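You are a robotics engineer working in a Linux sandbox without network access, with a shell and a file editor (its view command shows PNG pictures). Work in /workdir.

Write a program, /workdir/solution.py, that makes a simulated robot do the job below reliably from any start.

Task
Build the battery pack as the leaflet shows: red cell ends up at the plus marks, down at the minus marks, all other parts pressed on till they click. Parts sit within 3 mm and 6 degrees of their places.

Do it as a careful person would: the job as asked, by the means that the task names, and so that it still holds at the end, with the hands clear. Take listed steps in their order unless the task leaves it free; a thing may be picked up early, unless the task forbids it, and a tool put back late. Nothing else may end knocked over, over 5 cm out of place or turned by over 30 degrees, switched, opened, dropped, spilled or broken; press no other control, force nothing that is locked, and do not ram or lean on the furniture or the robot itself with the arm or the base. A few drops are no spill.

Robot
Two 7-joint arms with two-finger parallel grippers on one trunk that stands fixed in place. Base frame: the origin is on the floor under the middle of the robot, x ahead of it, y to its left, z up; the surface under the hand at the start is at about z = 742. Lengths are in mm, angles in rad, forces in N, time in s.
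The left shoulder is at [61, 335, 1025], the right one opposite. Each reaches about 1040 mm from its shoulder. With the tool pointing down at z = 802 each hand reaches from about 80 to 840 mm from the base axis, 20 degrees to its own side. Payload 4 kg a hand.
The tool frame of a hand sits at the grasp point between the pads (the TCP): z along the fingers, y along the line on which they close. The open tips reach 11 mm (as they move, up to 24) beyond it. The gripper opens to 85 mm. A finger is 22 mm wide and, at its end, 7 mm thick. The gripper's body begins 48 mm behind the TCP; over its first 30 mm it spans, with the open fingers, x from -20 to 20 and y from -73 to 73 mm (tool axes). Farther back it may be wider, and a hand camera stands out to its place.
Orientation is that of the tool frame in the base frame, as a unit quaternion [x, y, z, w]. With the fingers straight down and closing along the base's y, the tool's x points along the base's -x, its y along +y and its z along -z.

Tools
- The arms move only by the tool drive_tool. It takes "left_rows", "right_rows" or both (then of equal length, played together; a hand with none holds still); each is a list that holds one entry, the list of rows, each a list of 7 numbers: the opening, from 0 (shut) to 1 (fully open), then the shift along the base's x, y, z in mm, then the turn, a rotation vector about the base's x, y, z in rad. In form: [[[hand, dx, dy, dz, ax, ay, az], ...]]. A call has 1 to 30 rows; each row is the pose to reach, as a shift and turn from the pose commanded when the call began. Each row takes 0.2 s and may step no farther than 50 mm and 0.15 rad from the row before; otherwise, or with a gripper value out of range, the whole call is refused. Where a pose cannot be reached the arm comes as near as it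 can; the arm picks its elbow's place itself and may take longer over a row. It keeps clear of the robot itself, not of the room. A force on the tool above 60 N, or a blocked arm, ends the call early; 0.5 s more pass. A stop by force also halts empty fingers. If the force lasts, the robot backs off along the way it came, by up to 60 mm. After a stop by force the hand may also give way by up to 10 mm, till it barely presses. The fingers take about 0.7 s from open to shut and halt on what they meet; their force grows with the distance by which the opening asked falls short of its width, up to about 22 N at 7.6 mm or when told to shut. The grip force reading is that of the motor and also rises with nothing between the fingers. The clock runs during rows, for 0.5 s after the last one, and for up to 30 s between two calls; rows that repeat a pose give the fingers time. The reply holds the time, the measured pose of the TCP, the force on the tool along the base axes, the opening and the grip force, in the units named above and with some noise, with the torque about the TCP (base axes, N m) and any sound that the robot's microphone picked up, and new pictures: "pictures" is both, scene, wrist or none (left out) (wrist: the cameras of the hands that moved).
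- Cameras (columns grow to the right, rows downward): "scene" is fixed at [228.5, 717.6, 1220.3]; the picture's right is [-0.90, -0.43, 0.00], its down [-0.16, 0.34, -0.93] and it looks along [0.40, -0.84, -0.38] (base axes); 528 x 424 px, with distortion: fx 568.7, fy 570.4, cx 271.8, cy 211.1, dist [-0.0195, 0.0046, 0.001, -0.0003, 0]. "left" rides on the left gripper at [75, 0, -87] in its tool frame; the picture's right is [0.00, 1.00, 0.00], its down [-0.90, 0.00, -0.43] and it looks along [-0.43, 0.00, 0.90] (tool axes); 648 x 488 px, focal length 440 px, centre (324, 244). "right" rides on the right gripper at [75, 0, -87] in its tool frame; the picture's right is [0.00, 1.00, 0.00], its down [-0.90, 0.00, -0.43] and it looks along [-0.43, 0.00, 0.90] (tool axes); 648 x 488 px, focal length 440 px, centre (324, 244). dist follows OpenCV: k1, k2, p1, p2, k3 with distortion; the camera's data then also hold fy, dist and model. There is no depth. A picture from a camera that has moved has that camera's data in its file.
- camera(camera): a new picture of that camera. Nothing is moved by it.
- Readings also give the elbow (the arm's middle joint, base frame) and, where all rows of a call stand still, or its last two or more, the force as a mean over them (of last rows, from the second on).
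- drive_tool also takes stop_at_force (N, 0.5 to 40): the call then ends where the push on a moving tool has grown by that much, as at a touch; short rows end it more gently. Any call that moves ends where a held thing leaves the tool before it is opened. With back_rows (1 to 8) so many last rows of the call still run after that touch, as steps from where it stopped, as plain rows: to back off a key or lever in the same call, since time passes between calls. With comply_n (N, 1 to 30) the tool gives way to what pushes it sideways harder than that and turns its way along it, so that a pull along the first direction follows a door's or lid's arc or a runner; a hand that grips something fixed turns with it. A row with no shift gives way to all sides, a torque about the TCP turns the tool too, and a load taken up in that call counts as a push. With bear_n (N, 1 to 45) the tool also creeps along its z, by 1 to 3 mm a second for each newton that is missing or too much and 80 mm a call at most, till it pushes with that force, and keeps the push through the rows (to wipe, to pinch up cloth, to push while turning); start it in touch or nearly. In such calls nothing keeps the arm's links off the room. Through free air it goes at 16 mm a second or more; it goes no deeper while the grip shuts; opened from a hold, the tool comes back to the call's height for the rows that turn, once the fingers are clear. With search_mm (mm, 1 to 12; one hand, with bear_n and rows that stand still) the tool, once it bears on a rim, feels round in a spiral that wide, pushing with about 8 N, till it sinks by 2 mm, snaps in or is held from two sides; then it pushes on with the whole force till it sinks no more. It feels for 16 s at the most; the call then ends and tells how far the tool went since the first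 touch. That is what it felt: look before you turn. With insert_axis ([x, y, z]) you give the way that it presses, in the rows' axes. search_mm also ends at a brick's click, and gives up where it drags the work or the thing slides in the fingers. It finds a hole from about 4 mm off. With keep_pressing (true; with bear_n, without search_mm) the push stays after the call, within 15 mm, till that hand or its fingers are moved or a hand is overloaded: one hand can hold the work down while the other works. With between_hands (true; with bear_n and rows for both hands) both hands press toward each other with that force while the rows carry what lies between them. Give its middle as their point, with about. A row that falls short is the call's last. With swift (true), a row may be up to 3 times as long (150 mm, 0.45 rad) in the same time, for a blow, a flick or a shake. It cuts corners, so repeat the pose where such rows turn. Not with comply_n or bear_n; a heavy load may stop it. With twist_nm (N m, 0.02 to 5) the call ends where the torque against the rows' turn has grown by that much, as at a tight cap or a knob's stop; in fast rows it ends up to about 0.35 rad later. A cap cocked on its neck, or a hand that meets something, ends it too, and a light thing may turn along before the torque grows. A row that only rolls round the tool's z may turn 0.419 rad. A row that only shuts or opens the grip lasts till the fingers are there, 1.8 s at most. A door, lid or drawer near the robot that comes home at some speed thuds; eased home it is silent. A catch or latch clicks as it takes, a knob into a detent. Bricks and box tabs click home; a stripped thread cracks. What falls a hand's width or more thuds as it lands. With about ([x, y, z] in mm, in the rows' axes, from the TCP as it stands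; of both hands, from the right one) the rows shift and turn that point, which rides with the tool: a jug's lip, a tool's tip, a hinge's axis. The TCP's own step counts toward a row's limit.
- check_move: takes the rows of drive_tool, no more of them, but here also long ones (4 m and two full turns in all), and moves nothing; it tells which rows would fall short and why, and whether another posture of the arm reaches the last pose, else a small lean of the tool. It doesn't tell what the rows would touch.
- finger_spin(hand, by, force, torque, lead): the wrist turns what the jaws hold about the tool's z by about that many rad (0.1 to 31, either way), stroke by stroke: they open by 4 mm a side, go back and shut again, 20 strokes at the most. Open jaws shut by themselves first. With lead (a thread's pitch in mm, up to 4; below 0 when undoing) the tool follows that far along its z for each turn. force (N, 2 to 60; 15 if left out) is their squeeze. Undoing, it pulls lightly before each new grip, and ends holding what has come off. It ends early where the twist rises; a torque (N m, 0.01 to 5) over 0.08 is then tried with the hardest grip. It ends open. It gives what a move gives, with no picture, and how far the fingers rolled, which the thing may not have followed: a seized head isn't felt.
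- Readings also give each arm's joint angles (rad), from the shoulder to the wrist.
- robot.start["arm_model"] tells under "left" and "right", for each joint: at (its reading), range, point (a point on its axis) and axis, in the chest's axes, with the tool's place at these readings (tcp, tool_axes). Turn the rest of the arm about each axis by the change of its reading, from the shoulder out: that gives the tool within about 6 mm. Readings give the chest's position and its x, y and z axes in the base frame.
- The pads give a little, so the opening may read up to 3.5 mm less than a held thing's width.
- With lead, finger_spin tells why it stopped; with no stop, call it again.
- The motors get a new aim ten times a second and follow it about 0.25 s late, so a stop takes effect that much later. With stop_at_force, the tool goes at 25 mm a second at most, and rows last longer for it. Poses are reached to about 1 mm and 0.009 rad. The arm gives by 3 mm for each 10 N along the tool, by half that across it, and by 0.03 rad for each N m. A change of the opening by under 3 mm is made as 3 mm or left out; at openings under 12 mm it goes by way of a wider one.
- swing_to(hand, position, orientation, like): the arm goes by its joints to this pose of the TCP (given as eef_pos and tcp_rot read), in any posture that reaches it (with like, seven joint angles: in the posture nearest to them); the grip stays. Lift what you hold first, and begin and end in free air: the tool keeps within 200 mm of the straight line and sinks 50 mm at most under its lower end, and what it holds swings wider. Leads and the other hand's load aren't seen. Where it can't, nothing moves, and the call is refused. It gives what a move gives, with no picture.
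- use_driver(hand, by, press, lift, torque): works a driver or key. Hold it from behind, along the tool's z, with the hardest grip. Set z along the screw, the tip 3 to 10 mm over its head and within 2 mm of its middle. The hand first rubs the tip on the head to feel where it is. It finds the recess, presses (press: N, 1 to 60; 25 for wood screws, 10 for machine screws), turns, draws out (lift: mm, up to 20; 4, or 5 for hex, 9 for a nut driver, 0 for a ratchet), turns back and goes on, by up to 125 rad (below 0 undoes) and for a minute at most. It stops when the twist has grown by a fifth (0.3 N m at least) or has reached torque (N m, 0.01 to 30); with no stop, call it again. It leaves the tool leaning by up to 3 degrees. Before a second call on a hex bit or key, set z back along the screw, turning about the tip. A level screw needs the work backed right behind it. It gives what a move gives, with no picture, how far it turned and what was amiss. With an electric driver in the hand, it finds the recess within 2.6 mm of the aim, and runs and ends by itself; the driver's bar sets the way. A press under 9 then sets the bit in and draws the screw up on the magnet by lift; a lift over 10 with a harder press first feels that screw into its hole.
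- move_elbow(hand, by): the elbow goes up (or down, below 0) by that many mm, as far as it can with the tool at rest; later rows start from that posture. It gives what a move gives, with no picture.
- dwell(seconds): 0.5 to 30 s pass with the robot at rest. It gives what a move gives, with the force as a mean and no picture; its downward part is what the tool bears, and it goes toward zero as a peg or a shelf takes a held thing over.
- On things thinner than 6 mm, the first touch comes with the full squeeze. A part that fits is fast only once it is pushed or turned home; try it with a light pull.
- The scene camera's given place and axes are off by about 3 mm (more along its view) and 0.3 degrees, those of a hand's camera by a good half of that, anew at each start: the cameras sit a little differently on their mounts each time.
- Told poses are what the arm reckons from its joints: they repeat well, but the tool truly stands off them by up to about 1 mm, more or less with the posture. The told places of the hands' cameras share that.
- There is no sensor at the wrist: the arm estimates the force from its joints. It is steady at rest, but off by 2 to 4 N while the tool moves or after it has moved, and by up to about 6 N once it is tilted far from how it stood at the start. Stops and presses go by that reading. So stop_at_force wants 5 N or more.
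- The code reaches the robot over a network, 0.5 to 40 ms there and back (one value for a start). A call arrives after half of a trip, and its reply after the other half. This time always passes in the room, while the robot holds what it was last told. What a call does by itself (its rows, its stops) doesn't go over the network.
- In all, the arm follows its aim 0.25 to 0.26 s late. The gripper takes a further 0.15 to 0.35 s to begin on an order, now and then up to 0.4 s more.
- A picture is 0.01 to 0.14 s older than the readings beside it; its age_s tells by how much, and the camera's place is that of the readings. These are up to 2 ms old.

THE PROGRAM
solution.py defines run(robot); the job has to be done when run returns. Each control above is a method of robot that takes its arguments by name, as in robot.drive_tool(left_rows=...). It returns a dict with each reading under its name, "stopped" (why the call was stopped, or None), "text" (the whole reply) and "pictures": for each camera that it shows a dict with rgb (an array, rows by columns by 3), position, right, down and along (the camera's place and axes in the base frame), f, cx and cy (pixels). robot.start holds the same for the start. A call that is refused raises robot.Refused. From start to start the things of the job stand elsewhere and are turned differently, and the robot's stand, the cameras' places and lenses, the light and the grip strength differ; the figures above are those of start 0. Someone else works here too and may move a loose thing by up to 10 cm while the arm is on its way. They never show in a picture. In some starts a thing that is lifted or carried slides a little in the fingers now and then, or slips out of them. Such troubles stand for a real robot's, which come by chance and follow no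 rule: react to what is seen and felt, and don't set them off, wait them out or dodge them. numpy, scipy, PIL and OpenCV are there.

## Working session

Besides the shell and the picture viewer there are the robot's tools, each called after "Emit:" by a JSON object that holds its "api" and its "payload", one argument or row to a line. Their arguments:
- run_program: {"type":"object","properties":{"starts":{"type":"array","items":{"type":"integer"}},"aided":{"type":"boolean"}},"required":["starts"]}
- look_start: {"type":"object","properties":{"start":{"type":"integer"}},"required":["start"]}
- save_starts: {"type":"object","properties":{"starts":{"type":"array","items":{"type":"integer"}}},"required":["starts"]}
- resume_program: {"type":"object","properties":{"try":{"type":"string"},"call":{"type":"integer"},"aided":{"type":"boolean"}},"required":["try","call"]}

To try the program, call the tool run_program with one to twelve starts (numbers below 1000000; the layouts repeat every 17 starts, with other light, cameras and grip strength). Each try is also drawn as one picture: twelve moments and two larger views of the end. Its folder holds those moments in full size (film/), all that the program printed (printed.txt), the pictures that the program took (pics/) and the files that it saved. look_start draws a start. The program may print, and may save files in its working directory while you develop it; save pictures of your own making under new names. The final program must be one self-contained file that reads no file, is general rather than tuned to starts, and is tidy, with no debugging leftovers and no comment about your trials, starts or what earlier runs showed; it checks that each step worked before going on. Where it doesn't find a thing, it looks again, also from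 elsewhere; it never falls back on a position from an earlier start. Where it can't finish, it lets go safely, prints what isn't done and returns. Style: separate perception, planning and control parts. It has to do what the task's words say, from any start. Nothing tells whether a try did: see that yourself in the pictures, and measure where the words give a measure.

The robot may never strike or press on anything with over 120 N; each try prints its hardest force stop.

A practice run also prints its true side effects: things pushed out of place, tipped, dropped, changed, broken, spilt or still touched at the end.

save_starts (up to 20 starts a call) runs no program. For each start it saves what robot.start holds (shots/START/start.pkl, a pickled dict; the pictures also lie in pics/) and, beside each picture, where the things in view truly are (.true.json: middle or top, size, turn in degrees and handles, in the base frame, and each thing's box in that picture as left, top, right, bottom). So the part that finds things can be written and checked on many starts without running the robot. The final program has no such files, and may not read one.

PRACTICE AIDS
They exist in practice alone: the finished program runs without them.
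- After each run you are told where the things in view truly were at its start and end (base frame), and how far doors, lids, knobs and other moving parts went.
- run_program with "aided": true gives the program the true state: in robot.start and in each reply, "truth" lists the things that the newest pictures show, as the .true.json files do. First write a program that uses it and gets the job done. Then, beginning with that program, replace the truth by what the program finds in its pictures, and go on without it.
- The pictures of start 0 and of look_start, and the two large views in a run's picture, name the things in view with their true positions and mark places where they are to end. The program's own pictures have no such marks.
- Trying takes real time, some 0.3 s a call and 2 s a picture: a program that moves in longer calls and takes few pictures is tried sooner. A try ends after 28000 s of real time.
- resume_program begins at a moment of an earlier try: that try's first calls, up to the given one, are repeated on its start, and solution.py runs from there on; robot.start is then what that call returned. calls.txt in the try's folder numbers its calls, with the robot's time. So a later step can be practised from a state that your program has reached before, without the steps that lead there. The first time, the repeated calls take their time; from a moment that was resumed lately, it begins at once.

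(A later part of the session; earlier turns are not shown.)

```bash
cd /workdir && cat src/d_scene.py
```

```text
# ======================================================================================
# Perception: the things on the table
# ======================================================================================

@dataclass(eq=False)
class Kind:
    """A sort of thing: its shape, how many there are, and how it is told from the rest."""
    name: str
    shape: Shape
    count: int
    keys: list          # the paints that give it away, each with its middle and its size
    rests: list         # the turns in which it can lie on a level top
    steady: int = 1     # in how many of the first of those it may be set down
    flip: object = None     # the half turn after which it looks much the same

    def resting(self, rest):
        return shift(z=-carry(rest, self.shape.corners)[:, 2].min()) @ rest


UPRIGHT, OVERTURNED, ON_SIDE, ON_END = np.eye(4), turn("x", 180), turn("x", 90), turn("y", 90)
ABOUT = turn("z", 180)
KINDS = {kind.name: kind for kind in [
    Kind("base", BASE, 1, [(RED, (-106, 0, 60), 22)], [UPRIGHT]),
    Kind("holder", HOLDER, 1, [(RED, (-107, 0, 12), 22)], [UPRIGHT, ON_SIDE]),
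    Kind("rack", RACK, 1, [(LIGHT, (0, 0, 4), 100)], [UPRIGHT], flip=ABOUT),
    Kind("stand", STAND, 1, [(LIGHT, (0, 0, 3), 60)], [UPRIGHT], flip=ABOUT),
    Kind("cell", CELL, 7, [(TEAL, (0, 0, 0), 20), (RED, (0, 0, 32), 18), (LIGHT, (0, 0, -35), 14)],
         [UPRIGHT, OVERTURNED, ON_SIDE], 3, shift(z=-8) @ OVERTURNED),
    Kind("link", LINK, 3, [(BLUE, (0, 0, 16), 28)], [UPRIGHT, OVERTURNED, ON_SIDE, ON_END], 3),
    Kind("module", MODULE, 1, [(BOARD, (0, 0, 14), 30)],
         [UPRIGHT, OVERTURNED, ON_SIDE, turn("x", -90), ON_END, turn("y", -90)], 6, ABOUT),
    Kind("fuse", FUSE, 1, [(ORANGE, (0, 0, 21), 20)], [turn("x", 88), OVERTURNED, ON_END, UPRIGHT]),
    Kind("cap", CAP, 1, [(RED, (0, 0, 16), 20)], [UPRIGHT, ON_SIDE, OVERTURNED], 2)]}

GRID_STEP = 4.0
GRID = np.stack(np.mgrid[120:1080:GRID_STEP, -720:560:GRID_STEP, 0:1], axis=-1)[:, :, 0]


def paint_plan(views, paint, height):
    """A plan of the level `height`: the share of the views that show a paint there."""
    fits, news = np.array([view.evidence(shift(z=height)[None], GRID.reshape(-1, 3), paint) for view in views]
                          ).swapaxes(0, 1)
    return ((fits * news).sum(axis=0) / (news.sum(axis=0) + 0.3)).reshape(GRID.shape[:2])


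def peaks(plan, size, count):
    """The places of the plan's highest hills of about that size."""
    plan = cv2.GaussianBlur(plan, (0, 0), size / 3 / GRID_STEP)
    tops = (plan == cv2.dilate(plan, np.ones((5, 5), np.uint8))) & (plan > 0.12)
    return GRID[tops][np.argsort(-plan[tops])[:count]]


class Room:
    """The table and what stands fixed round it, placed by the edges of the green mat."""

    def __init__(self, views):
        green = (paint_plan(views, MAT, TABLE_Z) > 0.4).astype(np.uint8)
        _, labels, stats, _ = cv2.connectedComponentsWithStats(
            cv2.morphologyEx(green, cv2.MORPH_OPEN, np.ones((5, 5), np.uint8)))
        if len(stats) < 2:
            raise Trouble("the work mat is not in sight")
        mat = GRID[labels == 1 + stats[1:, cv2.CC_STAT_AREA].argmax()]
        low = mat.min(axis=0)[:2] - GRID_STEP / 2
        self.place(low, np.array([low[0] + 520, mat[:, 1].max() + GRID_STEP / 2]), views)

    def place(self, mat_low, mat_high, views):
        self.mat_low, self.mat_high = (front, right), (_, left) = mat_low, mat_high
        self.low, self.high = self.mat_low - (260, 65), self.mat_high + (20, 40)
        (near, wall), (back, far) = self.low, self.high
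        self.walls = Shape([block(-900, back, wall - 300, wall, 0, 2000, ANY),
                            block(back, back + 300, wall - 300, 1500, 0, 2000, ANY),
                            block(front + 255, back, far + 85, 1500, 0, TABLE_Z + 270, ANY)])
        self.other_kit = Shape([block(front + 20, back, far + 8, 1500, 0, TABLE_Z + 35, BLUE),
                                block(front - 5, back, left + 13, 1500, 0, TABLE_Z + 1, BLUE)])
        self.ground = Shape([block(-900, back, wall, 1500, 0, TABLE_Z - 1, ANY),
                             block(front, front + 520, right, left, 0, TABLE_Z + 1, MAT)]), np.eye(4)
        self.fixtures = [(self.walls, np.eye(4)), (self.other_kit, np.eye(4)), (LEAFLET, self.find_leaflet(views))]
        spots = GRID + (TABLE_Z + 1.5) * UP
        self.open = self.holds(GRID) & (LEAFLET.gaps(carry(inverse(self.fixtures[2][1]), spots))[..., 1] > 8)

    def find_leaflet(self, views):
        """The leaflet stands on the mat and faces the robot."""
        (front, right), (back, left) = self.mat_low, self.mat_high
        poses = np.array([shift(x, y, TABLE_Z + 1) @ turn("z", yaw) for x in np.arange(front + 150, back, 30)
                          for y in np.arange(right + 150, left - 120, 40) for yaw in range(-120, -50, 12)])
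        scores, fits = paint_score(LEAFLET, poses, views, 150, strictness=30)[0], []
        while len(fits) < 10 and all(fit.found < 0.47 for fit in fits):
            guess = poses[scores.argmax()]
            scores[np.linalg.norm((poses - guess)[:, :2, 3], axis=1) < 55] = -np.inf
            guess = improve(LEAFLET, guess, views, [20, 25, 0, 0, 0, 0.1], strictness=30)
            fits.append(fit_edges(LEAFLET, guess, views, [9, 9, 0.1, 1e-4, 1e-4, 0.03], reaches=(20, 10, 4)))
        return max(fits, key=lambda fit: fit.found).frame

    def floor(self, point):
        """The height of the top at a point."""
        on_mat = (self.mat_low < point[:2]).all() and (point[:2] < self.mat_high).all()
        return TABLE_Z + (1.0 if on_mat else -1.0)

    def holds(self, points, margin=0.0):
        """Which points lie over this kit's part of the table."""
        return ((self.low + margin < points[..., :2]) & (points[..., :2] < self.high - margin)).all(axis=-1)


@dataclass(eq=False)
class Thing:
    kind: Kind
    frame: np.ndarray = None    # None while it is in a hand or its place is not known
    last_seen: np.ndarray = None

    def lose(self, frame):
        self.frame, self.last_seen = None, frame[:3, 3]

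    @property
    def body(self):
        return self.kind.shape, self.frame

    @property
    def middle(self):
        return carry(self.frame, self.kind.shape.centre[None])[0]


class Scene:
    """Where everything is."""

    def __init__(self, views):
        self.room = Room(views)
        self.things = [Thing(kind) for kind in KINDS.values() for _ in range(kind.count)]
        self.base, self.seated = self.things[0], set()

    def all(self, name):
        return [thing for thing in self.things if thing.kind.name == name]

    def known(self, name):
        return [thing for thing in self.all(name) if thing.frame is not None]

    def bodies(self, *but, near=None):
        """The shapes and poses of the fixtures and of the things whose places are known."""
        return self.room.fixtures + [thing.body for thing in self.things if thing.frame is not None
                                     and thing not in but and (near is None or np.linalg.norm(thing.middle - near) < thing.kind.shape.radius + 130)]

    def over_base(self, points):
        """Whether any of some points lies over the base's plate."""
        return self.base.frame is not None and (
            BASE.gaps(carry(inverse(self.base.frame), points) * (1, 1, 0) + 2 * UP)[:, 0] < -1.5).any()

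    def settled(self, kind, frame):
        """The pose set flat on the top or the rack under it, or None if it leans or lies higher."""
        up = frame[2, :3]
        ups = np.array([rest[2, :3] for rest in kind.rests])
        if kind.shape in (CELL, CAP):
            ups[ups[:, 2] ** 2 < 0.5] = unit(up * (1, 1, 0))
        ups = np.vstack([ups, ups * (-1, -1, 1)])
        flat = frame[:3, :3] @ ups[(ups @ up).argmax()]
        axis = np.cross(flat, UP)
        frame = nudged(frame, np.r_[0, 0, 0, axis], kind.shape.centre)
        middle, corners = carry(frame, kind.shape.centre[None])[0], carry(frame, kind.shape.corners)
        floor, bottom, rack = self.room.floor(middle), corners[:, 2].min(), self.all("rack")[0]
        if kind.shape is CELL and rack.frame is not None and abs(up[2]) > 0.9:
            floor += 4.0 * (RACK.gaps(carry(inverse(rack.frame), middle[None]) * (1, 1, 0) + UP).min() < 0)
        level = np.linalg.norm(axis) * kind.shape.radius < 4.0 + 0.02 * kind.shape.radius
        clear = kind.name == "base" or not self.over_base(corners[corners[:, 2] < bottom + 3])
        return shift(z=floor - bottom) @ frame if level and clear and abs(bottom - floor) < 6 else None

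    def refine(self, kind, frame, views, others):
        """The edge fit near a pose. What lies flat is kept flat."""
        flat, spin = self.settled(kind, frame), 4.0 / kind.shape.radius
        if flat is None:
            fit = fit_edges(kind.shape, frame, views, [3, 3, 2, spin, spin, spin], others)
            flat = self.settled(kind, fit.frame)
            if flat is None:
                return fit
        return fit_edges(kind.shape, flat, views, [3, 3, 0.3, 0.004, 0.004, spin], others)

    def guesses(self, kind, views):
        """Rough poses round the patches of a kind's paints that no known thing explains."""
        turns = np.array([turn("z", angle) for angle in range(0, 360, 15 if kind.shape.radius < 100 else 5)])
        guesses = []
        for rest, (paint, point, size) in itertools.product(map(kind.resting, kind.rests), kind.keys):
            x, y, height = carry(rest, np.array([point], float))[0]
            if height > 2:
                plan = paint_plan(views, paint, TABLE_Z + height) * self.room.open
                for place in peaks(plan, size, 4 + kind.count):
                    poses = pose(place + TABLE_Z * UP) @ turns @ shift(-x, -y) @ rest
                    guesses.append(poses[paint_score(kind.shape, poses, views, 150, 0.5)[0].argmax()])
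        return np.array(guesses).reshape(-1, 4, 4)

    def tumbles(self, kind, views):
        """Rough poses in any turn and at any height, round the places where the views agree on a kind's paint."""
        paint, point, size = kind.keys[0]
        places = (GRID[self.room.open] + (TABLE_Z + np.arange(8, 120, 8))[:, None, None] * UP).reshape(-1, 3)
        fits, news = np.array([view.evidence(np.eye(4)[None], places, paint) for view in views])[:, :, 0].swapaxes(0, 1)
        votes = np.maximum((news * (2 * fits - 1)).sum(axis=0) - 0.9, 0) ** 2
        if not votes.any():
            return np.zeros((0, 4, 4))
        random, count = np.random.default_rng(0), int(60 * kind.shape.radius) + 4000
        poses = nudged(shift(*np.negative(point)), np.c_[places[random.choice(len(places), count, p=votes / votes.sum())],
                                                         Rotation.random(count, 0).as_rotvec()], np.array(point))
        poses = poses[carry(poses, kind.shape.corners[::5])[..., 2].min(axis=1) > TABLE_Z - 0.3 * kind.shape.radius]
        poses = poses[np.argsort(-paint_score(kind.shape, poses, views, 100, 0.6)[0])[:10]]
        scatter = [5, 5, 5] + [min(0.3, 15 / kind.shape.radius)] * 3
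        return np.array([improve(kind.shape, frame, views, scatter) for frame in poses])

    def judge(self, kind, frame, views):
        """The fit near a pose, or near that pose half turned, and how believable it is."""
        shape, verdicts, others = kind.shape, [], self.bodies(near=frame[:3, 3])
        for flip in [UPRIGHT] if kind.flip is None else [UPRIGHT, kind.flip]:
            fit = self.refine(kind, frame @ flip, views, others)
            frame, (score, seen) = fit.frame, paint_score(shape, fit.frame[None], views)
            leaning = self.settled(kind, frame) is None
            verdicts.append((frame, fit.merit + 0.3 * score[0] / (seen[0] + 50) - 0.15 * leaning))
            if 0: LOG(kind.name, carry(fit.frame, shape.centre[None])[0].round(1), 'tilt %.0f' % np.degrees(np.arccos(np.clip(fit.frame[2, 2], -1, 1))), 'found %.2f len %d ratio %.2f seen %d worth %.2f' % (fit.found, fit.length, score.max() / (seen[0] + 1), seen[0], verdicts[-1][1]))
        return max(verdicts, key=lambda verdict: verdict[1])

    def examine(self, kind, guesses, views):
        """The most believable pose from some guesses at one place: flat ones first, then leaning ones."""
        scatter, best = max(4.0, kind.keys[0][2] / 6), (None, 0.0)
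        for lean, guess in itertools.product((0.0, 0.2) if kind.shape.radius < 50 else (0.0,), guesses):
            frame = improve(kind.shape, guess, views, [scatter, scatter, 15 * lean, lean, lean, 0.12], rounds=5)
            best = max(best, self.judge(kind, frame, views), key=lambda verdict: verdict[1])
            if best[1] > (0.75 if lean else 0.9):
                break
        return best

    def discover(self, kind, views, least):
        """Yields the poses of things of a kind that no known thing explains, the clearest first."""
        guesses, misses = self.guesses(kind, views), 0
        while len(guesses) and misses < 3:
            scores = paint_score(kind.shape, guesses, views, 300, strictness=0.4)[0]
            guesses = guesses[np.argsort(-scores)[:(scores > 15).sum()]]
            if len(guesses):
                middles = carry(guesses, kind.shape.centre[None])[:, 0, :2]
                close = np.flatnonzero(np.linalg.norm(middles - middles[0], axis=1) < 27)[:5]
                frame, worth = self.examine(kind, guesses[close], views)
                guesses, misses = np.delete(guesses, close[0] if worth > least else close, 0), misses + (worth <= least)
                if worth > least:
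                    yield frame

    def dig(self, kind, views, least):
        """Like `discover`, but a part may also lie askew, on other things or in a free seat."""
        while True:
            frames = [*itertools.islice(self.discover(kind, views, least), 1)]
            if kind.name in TWINS:
                frames += [*self.tumbles(kind, views)]
            if self.base.frame is not None:
                frames += [self.base.frame @ seat.frame @ rest for seat in SEATS
                           if seat.kind is kind and seat not in self.seated
                           for rest in ([UPRIGHT, OVERTURNED] if kind.shape is CELL else [UPRIGHT])]
            frame, worth = max((self.judge(kind, frame, views) for frame in frames),
                               key=lambda verdict: verdict[1], default=(None, 0.0))
            LOG('dig', kind.name, len(frames), None if frame is None else frame[:3, 3].round(), round(worth, 2))
            if worth <= least:
                return
            yield frame

    def search(self, views, lost):
        """Looks for lost things in the views: for the clear cases first, then for the hard ones."""
        for view in views:
            view.claim(self.bodies())
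        for (finder, least), kind in itertools.product(((self.discover, 0.72), (self.dig, 0.5)),
                                                       dict.fromkeys(thing.kind for thing in lost)):
            wanted = [thing for thing in lost if thing.kind is kind and thing.frame is None]
            for thing, frame in zip(wanted, finder(kind, views, least)):
                thing.frame = frame
                for view in views:
                    view.claim([thing.body], afresh=False)
        for thing in lost:
            if thing.frame is not None:
                thing.frame = self.refine(thing.kind, thing.frame, views, self.bodies(thing, near=thing.middle)).frame
                LOG('found', thing.kind.name, thing.middle.round(), 'up', thing.frame[2, :3].round(2))

    def track(self, thing, views, in_front=()):
        """Follows a thing that is about where it was. One that is not there is lost."""
        kind, others = thing.kind, [*self.bodies(thing, near=thing.middle), *in_front]
        fit = self.refine(kind, thing.frame, views, others)
        if fit.length > 40 and fit.found < 0.75:
            for view in views:
                view.claim(others)
            wider = improve(kind.shape, thing.frame, views, [6, 6, 0, 0, 0, 4 / kind.shape.radius])
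            for guess in [wider] if kind.flip is None else [wider, fit.frame @ kind.flip]:
                other = self.refine(kind, guess, views, others)
                fit = other if other.merit > fit.merit + 0.06 else fit
        LOG('track', thing.kind.name, (fit.frame - thing.frame)[:3, 3].round(1), np.degrees(rotation_between(thing.frame, fit.frame)).round(1), 'found %.2f len %d' % (fit.found, fit.length))
        thing.frame = fit.frame
        if fit.length > 40 and fit.found < 0.35:
            thing.lose(fit.frame)
        return thing.frame is not None

    def review(self, views, point=None):
        """Follows the known things, or those near a point, and looks for all that are lost."""
        for thing in self.things:
            if thing.frame is not None and (point is None or np.linalg.norm(thing.middle - point) < thing.kind.shape.radius + 150):
                self.track(thing, views)
        self.search(views, [thing for thing in self.things if thing.frame is None])

    def in_hand(self, kind, frame, view, firm):
        """A held part's pose in the tool's frame. The pads leave it free to slide and turn between them."""
        shape, axes, held = kind.shape, view.tool[:3, :3], view.tool @ frame
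        others = self.bodies(near=held[:3, 3])
        view.claim(others)
        doubt = [1.5, 0.3, 1.5, 0.004 if firm else 0.1, 1.5 / shape.radius, 0.004]
        fit = fit_edges(shape, held, [view], doubt, others, axes, (14, 7, 4, 2))
        if fit.found < 0.75:
            wider = improve(shape, held, [view], [5, 0, 5, 0 if firm else 0.1, 8 / shape.radius, 0], axes=axes)
            wider = fit_edges(shape, wider, [view], doubt, others, axes, (14, 7, 4, 2))
            fit = wider if wider.merit > max(fit.merit + 0.1, 0.5) else fit
        LOG('in hand', kind.name, (inverse(view.tool) @ fit.frame - frame)[:3, 3].round(1), np.degrees(rotation_between(frame, inverse(view.tool) @ fit.frame)).round(1), 'found %.2f len %d' % (fit.found, fit.length))
        return inverse(view.tool) @ fit.frame

    def settle(self, thing):
        """A part that was let go lies flat, or else it has tumbled and is lost."""
        thing.last_seen, thing.frame = thing.frame[:3, 3], self.settled(thing.kind, thing.frame)

    def occupant(self, seat):
        """The loose part that stands in a seat, home or not, or None."""
        for thing in self.known(seat.kind.name):
            local = inverse(self.base.frame) @ thing.frame
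            home = shift(z=-np.clip((local - seat.frame)[2, 3], 0, seat.catch if seat.button else 0)) @ local
            if min(spread(seat.kind.shape, home, seat.frame @ twin) for twin in TWINS[seat.kind.name]) < 4.5:
                return thing
        return None

    def join(self, thing, seat):
        """Makes a part one with the base."""
        self.things.remove(thing)
        self.seated.add(seat)
        solids = [solid.placed(seat.frame) for solid in seat.kind.shape.solids]
        self.base.kind = replace(self.base.kind, shape=Shape(self.base.kind.shape.solids + solids, BASE.spacing))

    def confirm(self, thing, seat, views):
        """Whether the views show a part in its seat."""
        base, shape = self.base, seat.kind.shape
        thing.frame = base.frame @ seat.frame
        if not self.track(base, views):
            return False
        goal, spin = base.frame @ seat.frame, 2.0 / shape.radius
        fit = fit_edges(shape, goal, views, [2, 2, 0.5, spin, spin, spin], [base.body])
        LOG('confirm', thing.kind.name, (inverse(goal) @ fit.frame)[:3, 3].round(1), np.degrees(rotation_between(goal, fit.frame)).round(1), 'found %.2f len %d' % (fit.found, fit.length))
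        return fit.merit > 0.35 and spread(shape, fit.frame, goal) < 4.5
```

```bash
cd /workdir && cat src/e_arm.py src/f_plan.py
```

```text
# ======================================================================================
# Planning: postures and ways
# ======================================================================================

def tool_down(position, yaw, pitch=0.0):
    """A tool pose with the fingers down, turned by `yaw` and tipped away from its camera by `pitch`."""
    return shift(*position) @ turn("z", yaw) @ turn("y", 180 - pitch)


class Arm:
    """The kinematics of one arm, in the postures that have the elbow straight up."""

    MARGINS = np.array([0.3, 0.3, 0.3, 0.27, 0.5, 0.1, 0.2])
    LINK_BALLS = [(1, 3, 0.5, 60), (1, 3, 1.0, 75), (3, 5, 0.33, 55), (3, 5, 0.67, 55), (3, 5, 1.0, 62)]

    def __init__(self, start, hand):
        model = start["arm_model"][hand]
        chest = pose(start["chest position"], np.array(start["chest axes"]).T)
        self.known = np.array(model["at"])
        self.limits = np.array(model["range"]) + np.outer(self.MARGINS, (1, -1))
        self.points = carry(chest, np.array(model["point"]))
        self.axes = unit(np.array(model["axis"]) @ chest[:3, :3].T)
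        self.tool = chest @ pose(model["tcp"], np.array(model["tool_axes"]).T)
        tool, points, axes = (value[0] for value in self.forward(np.zeros((1, 7))))
        self.signs, self.upright = np.sign(axes.sum(axis=1)), tool[:3, :3]
        self.shoulder = np.r_[points[0, :2], points[1, 2]]
        self.offset = points[5, 1] - points[0, 1]
        self.upper, self.fore, self.last = np.diff([*points[[1, 3, 5], 2], tool[2, 3]])

    def forward(self, joints):
        """Tool poses, and the points and axes of the joints, for a stack of postures."""
        frame = np.tile(np.eye(4), (len(joints), 1, 1))
        points, axes = [], []
        for angles, point, axis in zip((joints - self.known).T, self.points, self.axes):
            points.append(frame[:, :3, :3] @ point + frame[:, :3, 3])
            axes.append(frame[:, :3, :3] @ axis)
            frame = frame @ nudged(np.eye(4), np.outer(angles, np.r_[0, 0, 0, axis]), point)
        return frame @ self.tool, np.stack(points, axis=1), np.stack(axes, axis=1)

    def solve(self, tools):
        """Postures for a stack of tool poses, and which of them lie well within the limits."""
        x, y, z = (tools[:, :3, 3] - self.last * tools[:, :3, 2] - self.shoulder).T
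        out = np.sqrt(np.maximum(x ** 2 + y ** 2 - self.offset ** 2, 1))
        heading = np.arctan2(y, x) - np.arctan2(self.offset, out)
        bend = np.arccos(np.clip((out ** 2 + z ** 2 - self.upper ** 2 - self.fore ** 2)
                                 / (2 * self.upper * self.fore), -1, 1))
        lean = np.arctan2(out, z) - np.arctan2(self.fore * np.sin(bend), self.upper + self.fore * np.cos(bend))
        forearm = Rotation.from_euler("ZY", np.c_[heading, lean + bend]).as_matrix()
        wrist = np.swapaxes(forearm, 1, 2) @ tools[:, :3, :3] @ self.upright.T
        tip = np.arccos(np.clip(wrist[:, 2, 2], -1, 1))
        joints = self.signs * np.c_[heading, lean, np.zeros(len(x)), bend, np.arctan2(wrist[:, 1, 2], wrist[:, 0, 2]),
                                    tip, np.arctan2(wrist[:, 2, 1], -wrist[:, 2, 0])]
        return joints, ((joints > self.limits[:, 0]) & (joints < self.limits[:, 1])).all(axis=1) & (tip > 0.25)

    def room_left(self, joints, fixtures):
        """For a stack of postures: how far the arm's links keep from the fixtures."""
        points = self.forward(joints)[1]
        middles = np.stack([(1 - share) * points[:, a] + share * points[:, b] for a, b, share, _ in self.LINK_BALLS], 1)
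        gaps = [shape.gaps(carry(inverse(frame), middles))[..., shape.bulky].min(axis=-1) for shape, frame in fixtures]
        return (np.min(gaps, axis=0) - [ball[3] for ball in self.LINK_BALLS]).min(axis=1)


def studs(solids, spacing):
    """The corners of some solids, and points spread over their edges and faces."""
    points = []
    for solid in solids:
        for start, end in solid.corners[solid.edges[:, :2]]:
            points.append(np.linspace(start, end, 2 + int(np.linalg.norm(end - start) / spacing)))
    points = np.vstack(points + [solid.surface(spacing)[0] for solid in solids])
    first = np.unique(np.round(points / spacing), axis=0, return_index=True)[1]
    return np.vstack([points[first]] + [solid.corners for solid in solids if len(solid.corners) < 20])


@lru_cache(maxsize=64)
def hand_points(width, opening):
    """Points on the fingers and on the rest of a hand that closes from `opening` to `width`."""
    solids = gripper_shape(opening).solids
    fingertips, linkage, body = solids[:4], solids[4:-5], solids[-5:]
    return (studs(fingertips + pad_solids(width), 4.5), np.vstack([studs(linkage, 9.0), studs(body, 18.0)]))


class Relief:
    """Height maps of some bodies, grown sideways by several radii.
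    What is above them can always leave straight up."""

    def __init__(self, bodies, low, high, step, radii):
        self.low, self.step = np.array(low[:2], float), step
        self.heights = np.zeros(np.ceil((high[:2] - self.low) / step).astype(int), np.float32)
        for shape, frame in bodies:
            for solid in shape.solids:
                if not solid.is_print:
                    self.add(solid.placed(frame))
        discs = [np.hypot(*np.mgrid[-int(r):int(r) + 1, -int(r):int(r) + 1]) <= r for r in np.divide(radii, step)]
        self.maps = np.stack([cv2.dilate(self.heights, disc.astype(np.uint8)).ravel() for disc in discs], axis=-1)

    def add(self, solid):
        corners = (solid.corners[:, :2] - self.low) / self.step
        (x0, y0), (x1, y1) = np.clip([corners.min(axis=0), corners.max(axis=0) + 2], 0, self.heights.shape).astype(int)
        if x1 > x0 and y1 > y0:
            mask = np.zeros((x1 - x0, y1 - y0), np.uint8)
            cv2.fillConvexPoly(mask, cv2.convexHull(((corners - (x0, y0))[:, ::-1] * 16).astype(np.int32)), 1, shift=4)
            roofs = solid.normals[solid.normals[:, 2] > 0.05]
            places = (np.argwhere(mask) + (x0, y0)) * self.step + self.low
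            top = (((solid.corners @ roofs.T).max(axis=0) - places @ roofs[:, :2].T) / roofs[:, 2]).min(axis=1)
            window = self.heights[x0:x1, y0:y1]
            window[mask > 0] = np.maximum(window[mask > 0], np.minimum(top, solid.corners[:, 2].max()))

    def cells(self, points):
        index = np.clip((points[..., :2] - self.low) / self.step + 0.5, 0, np.array(self.heights.shape) - 1)
        return index[..., 0].astype(np.int32) * self.heights.shape[1] + index[..., 1].astype(np.int32)

    def grade(self, frames, points, headroom):
        """For points in each of a stack of frames: how many of the maps they all clear."""
        places = carry(frames.astype(np.float32), points.astype(np.float32))
        return (places[..., 2:] - headroom > self.maps[self.cells(places)]).all(axis=1).sum(axis=1)


class Router:
    """Finds ways in joint space on which an arm, its hand and its load keep clear of everything."""

    RADII = (4, 8, 16, 28)
    TOLL = np.array([1000.0, 3.0, 0.8, 0.2, 0.0])       # for each step, by the grade of its clearance
    STEP = 0.04

    def __init__(self, arm, scene, opening, load):
        room = scene.room
        self.arm, self.fixtures = arm, room.fixtures
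        self.relief = Relief([room.ground, *scene.bodies()], room.low - 200, room.high + 400, 4.0, self.RADII)
        self.points = np.vstack([*hand_points(opening, opening), *load])

    def toll(self, start, end):
        count = math.ceil(abs(end - start).max() / self.STEP) + 2
        joints = np.linspace(start, end, count)[1:-1]
        grades = self.relief.grade(self.arm.forward(joints)[0], self.points, headroom=14.0)
        grades[self.arm.room_left(joints, self.fixtures) < 5] = 0
        return 0.7 + abs(end - start).max() + self.TOLL[grades].sum()

    def route(self, start, end, hub):
        """The postures to pass, the last being `end`."""
        if self.toll(start, end) < 1.5 + abs(end - start).max():
            return [end]
        raised = [posture + lift * np.array([0, -1, 0, 0, 0, 0.5, 0])
                  for posture in (start, end) for lift in (0.12, 0.3)]
        nodes = [start, end, *raised]
        for arm, wrist in itertools.product(((raised[0] + raised[2]) / 2, hub), (start, end)):
            nodes.append(np.r_[arm[:6], wrist[6]])
        tolls = np.zeros((len(nodes), len(nodes)))
        for first, second in itertools.combinations(range(len(nodes)), 2):
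            tolls[first, second] = self.toll(nodes[first], nodes[second])
        totals, before = dijkstra(tolls, directed=False, indices=1, return_predecessors=True)
        if totals[0] >= self.TOLL[0]:
            raise Trouble("the arm has no free way")
        way = [before[0]]
        while way[-1] != 1:
            way.append(before[way[-1]])
        return [nodes[index] for index in way]


# ======================================================================================
# Planning: grips, and the moves that bring a part to its seat
# ======================================================================================

@dataclass(eq=False)
class Seat:
    """A part's place in the pack."""
    label: str
    kind: Kind
    frame: np.ndarray       # in the base's frame
    entry: float            # how high over its place the part first meets what takes it
    catch: float            # how high over it a well aimed part may stop under a light push
    button: tuple = None    # the point on which the part is pressed till it clicks
    dodge: float = 0.0      # the hand comes down this far back along its axis, to pass an overhang
    peek: float = 0.0       # the part is held this far aside for a look, as it would hide the base


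SEATS = [*(Seat("a cell with its red end up", KINDS["cell"], shift(x, 0, 39.5), 16, 9) for x in SOCKET_X[::2]),
         *(Seat("a cell with its red end down", KINDS["cell"], shift(x, 0, 39.5) @ OVERTURNED, 16, 9)
           for x in SOCKET_X[1::2]),
         Seat("the holder", KINDS["holder"], shift(0, 0, 66), 17, 6, (13, 0, 18), peek=35.0),
         *(Seat("a link", KINDS["link"], shift(x, 0, 74), 10, 6, (0, 0, 23)) for x in SOCKET_X[1::2] + 13),
         Seat("the cap", KINDS["cap"], shift(SOCKET_X[0], 0, 74), 10, 6, (0, 0, 29)),
         Seat("the module", KINDS["module"], shift(158, 0, 11), 7, 9, (0, 0, 20)),
         Seat("the fuse", KINDS["fuse"], shift(-150, 0, 8), 9, 9, (0, 0, 32), dodge=22.0)]


@dataclass(eq=False)
class Grip:
    """One way to hold a part."""
    tool: np.ndarray        # in the part's frame
    width: float
    cost: float
    firm: bool              # the pads lie flat on the part, so that it can be fitted with this grip


def grips(axis, width, anchor, reach, tilts=range(-165, 181, 15), turns=(0,), rolls=(0,), cost=0.0):
    """Grips that close along an axis of the part, tilted about it, with the pads' corners
    `reach` beyond a point. A roll sets the pads askew, which brings a far part within reach."""
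    closing = {"x": turn("z", 90), "y": np.eye(4), "z": turn("y", 90) @ turn("z", 90)}[axis]
    for tilt, half_turn, roll in itertools.product(tilts, turns, rolls):
        slant = math.radians(abs((tilt + 45) % 90 - 45))
        depth = (reach - 8 * math.sin(slant)) / math.cos(slant)
        tool = (shift(*anchor) @ closing @ turn("x", roll) @ turn("y", 180 + tilt) @ turn("z", half_turn)
                @ shift(z=depth - tip_reach(width)))
        yield Grip(tool, width, cost + abs(roll) / 4, roll == 0)


PRESS_GAP = 2.5     # a press is planned to this far over its point
BOTH_WAYS, ASKEW = (0, 180), (-15, 15)
FROM_ABOVE, FROM_ASIDE = range(-45, 46, 15), [*range(-135, -44, 15), *range(45, 136, 15)]
GRIPS = {
    "cell": [*grips("y", 21, (0, 0, 18), 7, range(-90, 91, 15)),
             *grips("y", 21, (0, 0, -18), 7, range(90, 271, 15)),
             *grips("y", 21, (0, 0, 0), 6, FROM_ASIDE, cost=0.5),
             *grips("z", 70, (0, 0, 0), 6, (0,), BOTH_WAYS, cost=4.0)],
    "holder": [grip for x in (0, -40, 40, -75, 75) for rolls, reach in (((0,), 5.5), (ASKEW, -1))
               for grip in grips("y", 31, (x, 0, 9), reach, FROM_ABOVE, BOTH_WAYS, rolls, cost=abs(x) / 20)],
    "link": [*grips("y", 22.6, (0, 0, 16), 3.5), *grips("x", 50, (0, 0, 16), 3.5, cost=1.0),
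             *grips("y", 22.6, (0, 0, 16), 3.5, FROM_ABOVE, rolls=ASKEW)],
    "cap": [*grips("y", 24, (0, 0, 16), 3.5)],
    "module": [*grips("x", 30, (0, 0, 14), 3.5, turns=BOTH_WAYS), *grips("y", 50, (0, 0, 14), 3.5, turns=BOTH_WAYS),
               *grips("x", 30, (0, 0, 14), 3.5, FROM_ABOVE, BOTH_WAYS, ASKEW)],
    "fuse": [*grips("x", 28.8, (0, 0, 10), 2.0, (-60, -45, -30, 30, 45, 60)),
             *grips("x", 28.8, (0, 0, 17), 2.0, cost=1.5), *grips("z", 32, (0, 0, 16), 2.0, cost=5.0)],
    "press": [Grip(shift(z=PRESS_GAP) @ turn("y", 180 + tilt) @ shift(8 * np.sign(tilt), 0, -tip_reach(0)), 0, abs(tilt) / 5, True)
              for tilt in range(-30, 31, 10)],
    "look": [Grip(turn("z", yaw) @ shift(-45 - 2.4 * pitch, 0, 100 - pitch) @ turn("y", 180 - pitch), 71, 0.0, False)
             for yaw in range(0, 360, 30) for pitch in (-25, 0, 20)]}
TWINS = {name: np.array([turn("z", 360 * index / count) for index in range(count)]) for name, count in
         {"cell": 24, "cap": 24, "link": 2, "fuse": 2, "holder": 1, "module": 1, "press": 24, "look": 1}.items()}
LIFT = 90.0         # a hand comes down to a part, and leaves, by this much
HOPELESS = 1000.0   # the cost of a way that does not lead to the seat


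@dataclass
class Hold:
    """How a hand takes or leaves a part at one place."""
    hand: str
    grip: Grip
    frame: np.ndarray       # of the part
    opening: float

    @property
    def tool(self):
        return self.frame @ self.grip.tool


@dataclass
class Move:
    """One carry of a part, and what it and the carries after it cost."""
    take: Hold
    leave: Hold
    seats: bool             # it ends on the base and not on the table
    cost: float


class Place:
    """A pose of a part, with the cost of holding it there for each hand and grip."""

    MARGINS = (7.0, 3.0)        # between the open pads and the part
    FINGER_TOLL = np.array([np.inf, 5.0, 2.0, 0.6, 0.0, 0.0])       # by the grade of their clearance
    BODY_TOLL = np.array([np.inf, 12.0, 5.0, 2.0, 0.6, 0.0])
    STEEPEST = 62.0

    def __init__(self, planner, name, frame, relief, dodge=0.0):
        self.grips, twins, margins = GRIPS[name], TWINS[name], self.MARGINS[dodge > 0:]
        if len(twins) > 2 and abs(frame[2, 2]) < 0.99:
            frame = frame @ turn("z", math.degrees(math.atan2(frame[2, 1], frame[2, 0])))
        self.frames = frame @ twins
        tools = self.frames @ np.array([grip.tool for grip in self.grips])[:, None]
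        tools[..., :2, 3] -= dodge * tools[..., :2, 2]
        pitch = np.degrees(np.arccos(np.clip(-tools[..., 2, 2], -1, 1)))
        costs = np.full((len(HANDS), *pitch.shape), np.inf)
        steep = pitch < self.STEEPEST
        for index, hand in enumerate(HANDS):
            costs[index, steep] = planner.posture_cost(hand, tools[steep]) + (pitch[steep] / 20) ** 2
        widths = np.array([grip.width for grip in self.grips])
        crowding = np.full((len(margins), *pitch.shape), np.inf)
        for width, (index, margin) in itertools.product(set(widths), enumerate(margins)):
            some = np.isfinite(costs).any(axis=0) & (widths == width)[:, None]
            fingers, body = hand_points(width, width + 2 * margin)
            crowding[index, some] = 0.8 * index + np.maximum(self.FINGER_TOLL[relief.grade(tools[some], fingers, 1.5)],
                                                             self.BODY_TOLL[relief.grade(tools[some], body, 4.0)])
        costs += crowding.min(axis=0) + np.array([grip.cost for grip in self.grips])[:, None]
        for hold in planner.setbacks:
            if hold.grip in self.grips and np.linalg.norm((hold.frame - frame)[:3, 3]) < 25:
                costs[HANDS.index(hold.hand)] += 8 * (np.linalg.norm(
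                    tools[..., :3, :3] - hold.tool[:3, :3], axis=(-2, -1)) < 0.5)
        self.openings = widths[:, None] + 2 * np.array(margins)[crowding.argmin(axis=0)]
        self.twins, self.costs = costs.argmin(axis=2), costs.min(axis=2).ravel()

    def hold(self, choice):
        hand, grip = divmod(choice, len(self.grips))
        twin = self.twins[hand, grip]
        return Hold(HANDS[hand], self.grips[grip], self.frames[twin], self.openings[grip, twin])


class Planner:
    """Chooses hands, grips and, where one carry will not do, places to set a part down in between."""

    REGRASP = 12.0      # the cost of setting a part down and taking it anew

    def __init__(self, arms, scene, joints):
        self.arms, self.scene, self.joints = arms, scene, joints
        self.setbacks = []      # the holds that have failed at the present seat

    def posture_cost(self, hand, tools):
        """The cost of coming down to each of some tool poses; infinite where the arm can't."""
        arm = self.arms[hand]
        (low, reached), (high, also) = arm.solve(tools), arm.solve(shift(z=LIFT) @ tools)
        good = reached & also & (abs(high - low).max(axis=1) < 0.8)
        costs = np.full(len(tools), np.inf)
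        room = np.minimum(*(arm.room_left(joints[good], self.scene.room.fixtures) for joints in (low, high)))
        costs[good] = (np.where(room > 8, 2 * ramp(room, 40, 8), np.inf) + 2 * ramp(high[good, 3], 0.7, 0.3)
                       + ramp(abs(low[good, 4]), 1.2, 2.2) + 0.15 * abs(low[good, 6] - self.joints(hand)[6]))
        return costs

    def relief(self, middle, *but):
        return Relief([self.scene.room.ground, *self.scene.bodies(*but)], middle - 280, middle + 280, 1.0,
                      (1.5, 3, 5, 8, 12))

    def place(self, thing, frame, dodge=0.0):
        return Place(self, thing.kind.name, frame, self.relief(frame[:3, 3], thing), dodge)

    def spots(self, thing):
        """Free places on the table on which a part may be set down."""
        room, kind = self.scene.room, thing.kind
        relief = Relief(self.scene.bodies(thing), GRID[0, 0], GRID[-1, -1] + 1, GRID_STEP, [0])
        free = GRID_STEP * cv2.distanceTransform(
            ((relief.heights == 0) & room.holds(GRID, 30)).astype(np.uint8), cv2.DIST_L2, 3)
        worth = np.minimum(free, 110) - 0.12 * np.hypot(GRID[..., 0] - 480, GRID[..., 1])
        worth[(GRID[..., 0] < 320) | (abs(GRID[..., 0] - room.mat_low[0]) < 30)] = -np.inf
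        for _ in range(4):
            spot = GRID.reshape(-1, 3)[worth.argmax()]
            worth[np.linalg.norm(GRID - spot, axis=-1) < 110] = -np.inf
            near = self.relief(spot, thing)
            for rest in map(kind.resting, kind.rests[:kind.steady]):
                round_top = len(TWINS[kind.name]) > 2 and abs(rest[2, 2]) > 0.9
                x, y, _ = carry(rest, kind.shape.centre[None])[0]
                for yaw in range(0, 360, 360 if round_top else 30):
                    frame = pose(spot + room.floor(spot) * UP) @ turn("z", yaw) @ shift(-x, -y) @ rest
                    if free.ravel()[relief.cells(carry(frame, kind.shape.skin[0]))].min() > 15:
                        yield Place(self, kind.name, frame, near)

    def seat_place(self, thing, seat):
        """A seat asks for a firm grip, and more of its pose than a place on the table does."""
        place = self.place(thing, self.scene.base.frame @ seat.frame, seat.dodge)
        place.costs = np.where([grip.firm for grip in place.grips] * len(HANDS), 2 * place.costs, np.inf)
        return place

    def direct(self, start, goal):
        choice = (start.costs + goal.costs).argmin()
        return Move(start.hold(choice), goal.hold(choice), True, (start.costs + goal.costs)[choice])

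    def roundabout(self, thing, start, goal):
        """The first carry of the cheapest way that leads over the table."""
        spots = list(self.spots(thing))
        if not spots:
            raise Trouble("there is no free place on the table")
        costs = np.array([spot.costs for spot in spots])
        onward = (costs + goal.costs).min(axis=1)
        for _ in range(2):
            onward = np.minimum(onward, (costs + (costs + onward[:, None]).min(axis=0)).min(axis=1) + self.REGRASP)
        totals = start.costs + costs + np.minimum(onward, HOPELESS)[:, None] + self.REGRASP
        spot, choice = np.unravel_index(totals.argmin(), totals.shape)
        return Move(start.hold(choice), spots[spot].hold(choice), False, totals[spot, choice])

    def choose(self, seat):
        """The part that is easiest to bring to a seat, or one that is in the way on the base, and its next carry."""
        things = self.scene.known(seat.kind.name)
        things = [thing for thing in things if self.scene.over_base(carry(thing.frame, thing.kind.shape.corners))] or things
        goal = self.seat_place(things[0], seat)
        starts = [self.place(thing, thing.frame) for thing in things]
        moves = [self.direct(start, goal) for start in starts]
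        if min(move.cost for move in moves) > 2 * self.REGRASP:
            moves = [min(move, self.roundabout(thing, start, goal), key=lambda way: way.cost)
                     for move, thing, start in zip(moves, things, starts)]
        return min(zip(things, moves), key=lambda pair: pair[1].cost)

    def aside(self, load):
        """Where to set down what a hand holds."""
        choice = HANDS.index(load.hand) * len(GRIPS[load.thing.kind.name]) + GRIPS[load.thing.kind.name].index(load.grip)
        spot = min(self.spots(load.thing), key=lambda place: place.costs[choice], default=None)
        if spot is None or spot.costs[choice] > HOPELESS:
            raise Trouble("there is no free place on the table")
        return spot.hold(choice)

    def options(self, name, frame, busy, *but):
        """The ways to press on or look at a point, cheapest first. A hand that is at work is preferred."""
        place = Place(self, name, frame, self.relief(frame[:3, 3], *but))
        costs = place.costs + np.repeat([2.0 * (hand not in busy) for hand in HANDS], len(place.grips))
        holds = [place.hold(choice) for choice in np.argsort(costs) if np.isfinite(costs[choice])]
        if not holds:
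            raise Trouble(f"no hand can {name} there")
        return holds

    def pressing(self, thing, frame, busy):
        return self.options("press", frame, busy, thing)[0]

    def viewpoints(self, point):
        """Hands and tool poses for a few views of a place on the table, from different sides."""
        holds = self.options("look", shift(*point[:2], TABLE_Z), HANDS)
        for _ in range(4):
            if holds:
                yield holds[0].hand, shift(z=LIFT) @ holds[0].tool
                holds = [hold for hold in holds if np.linalg.norm((hold.tool - holds[0].tool) @ (75, 0, -87, 1)) > 120]
```

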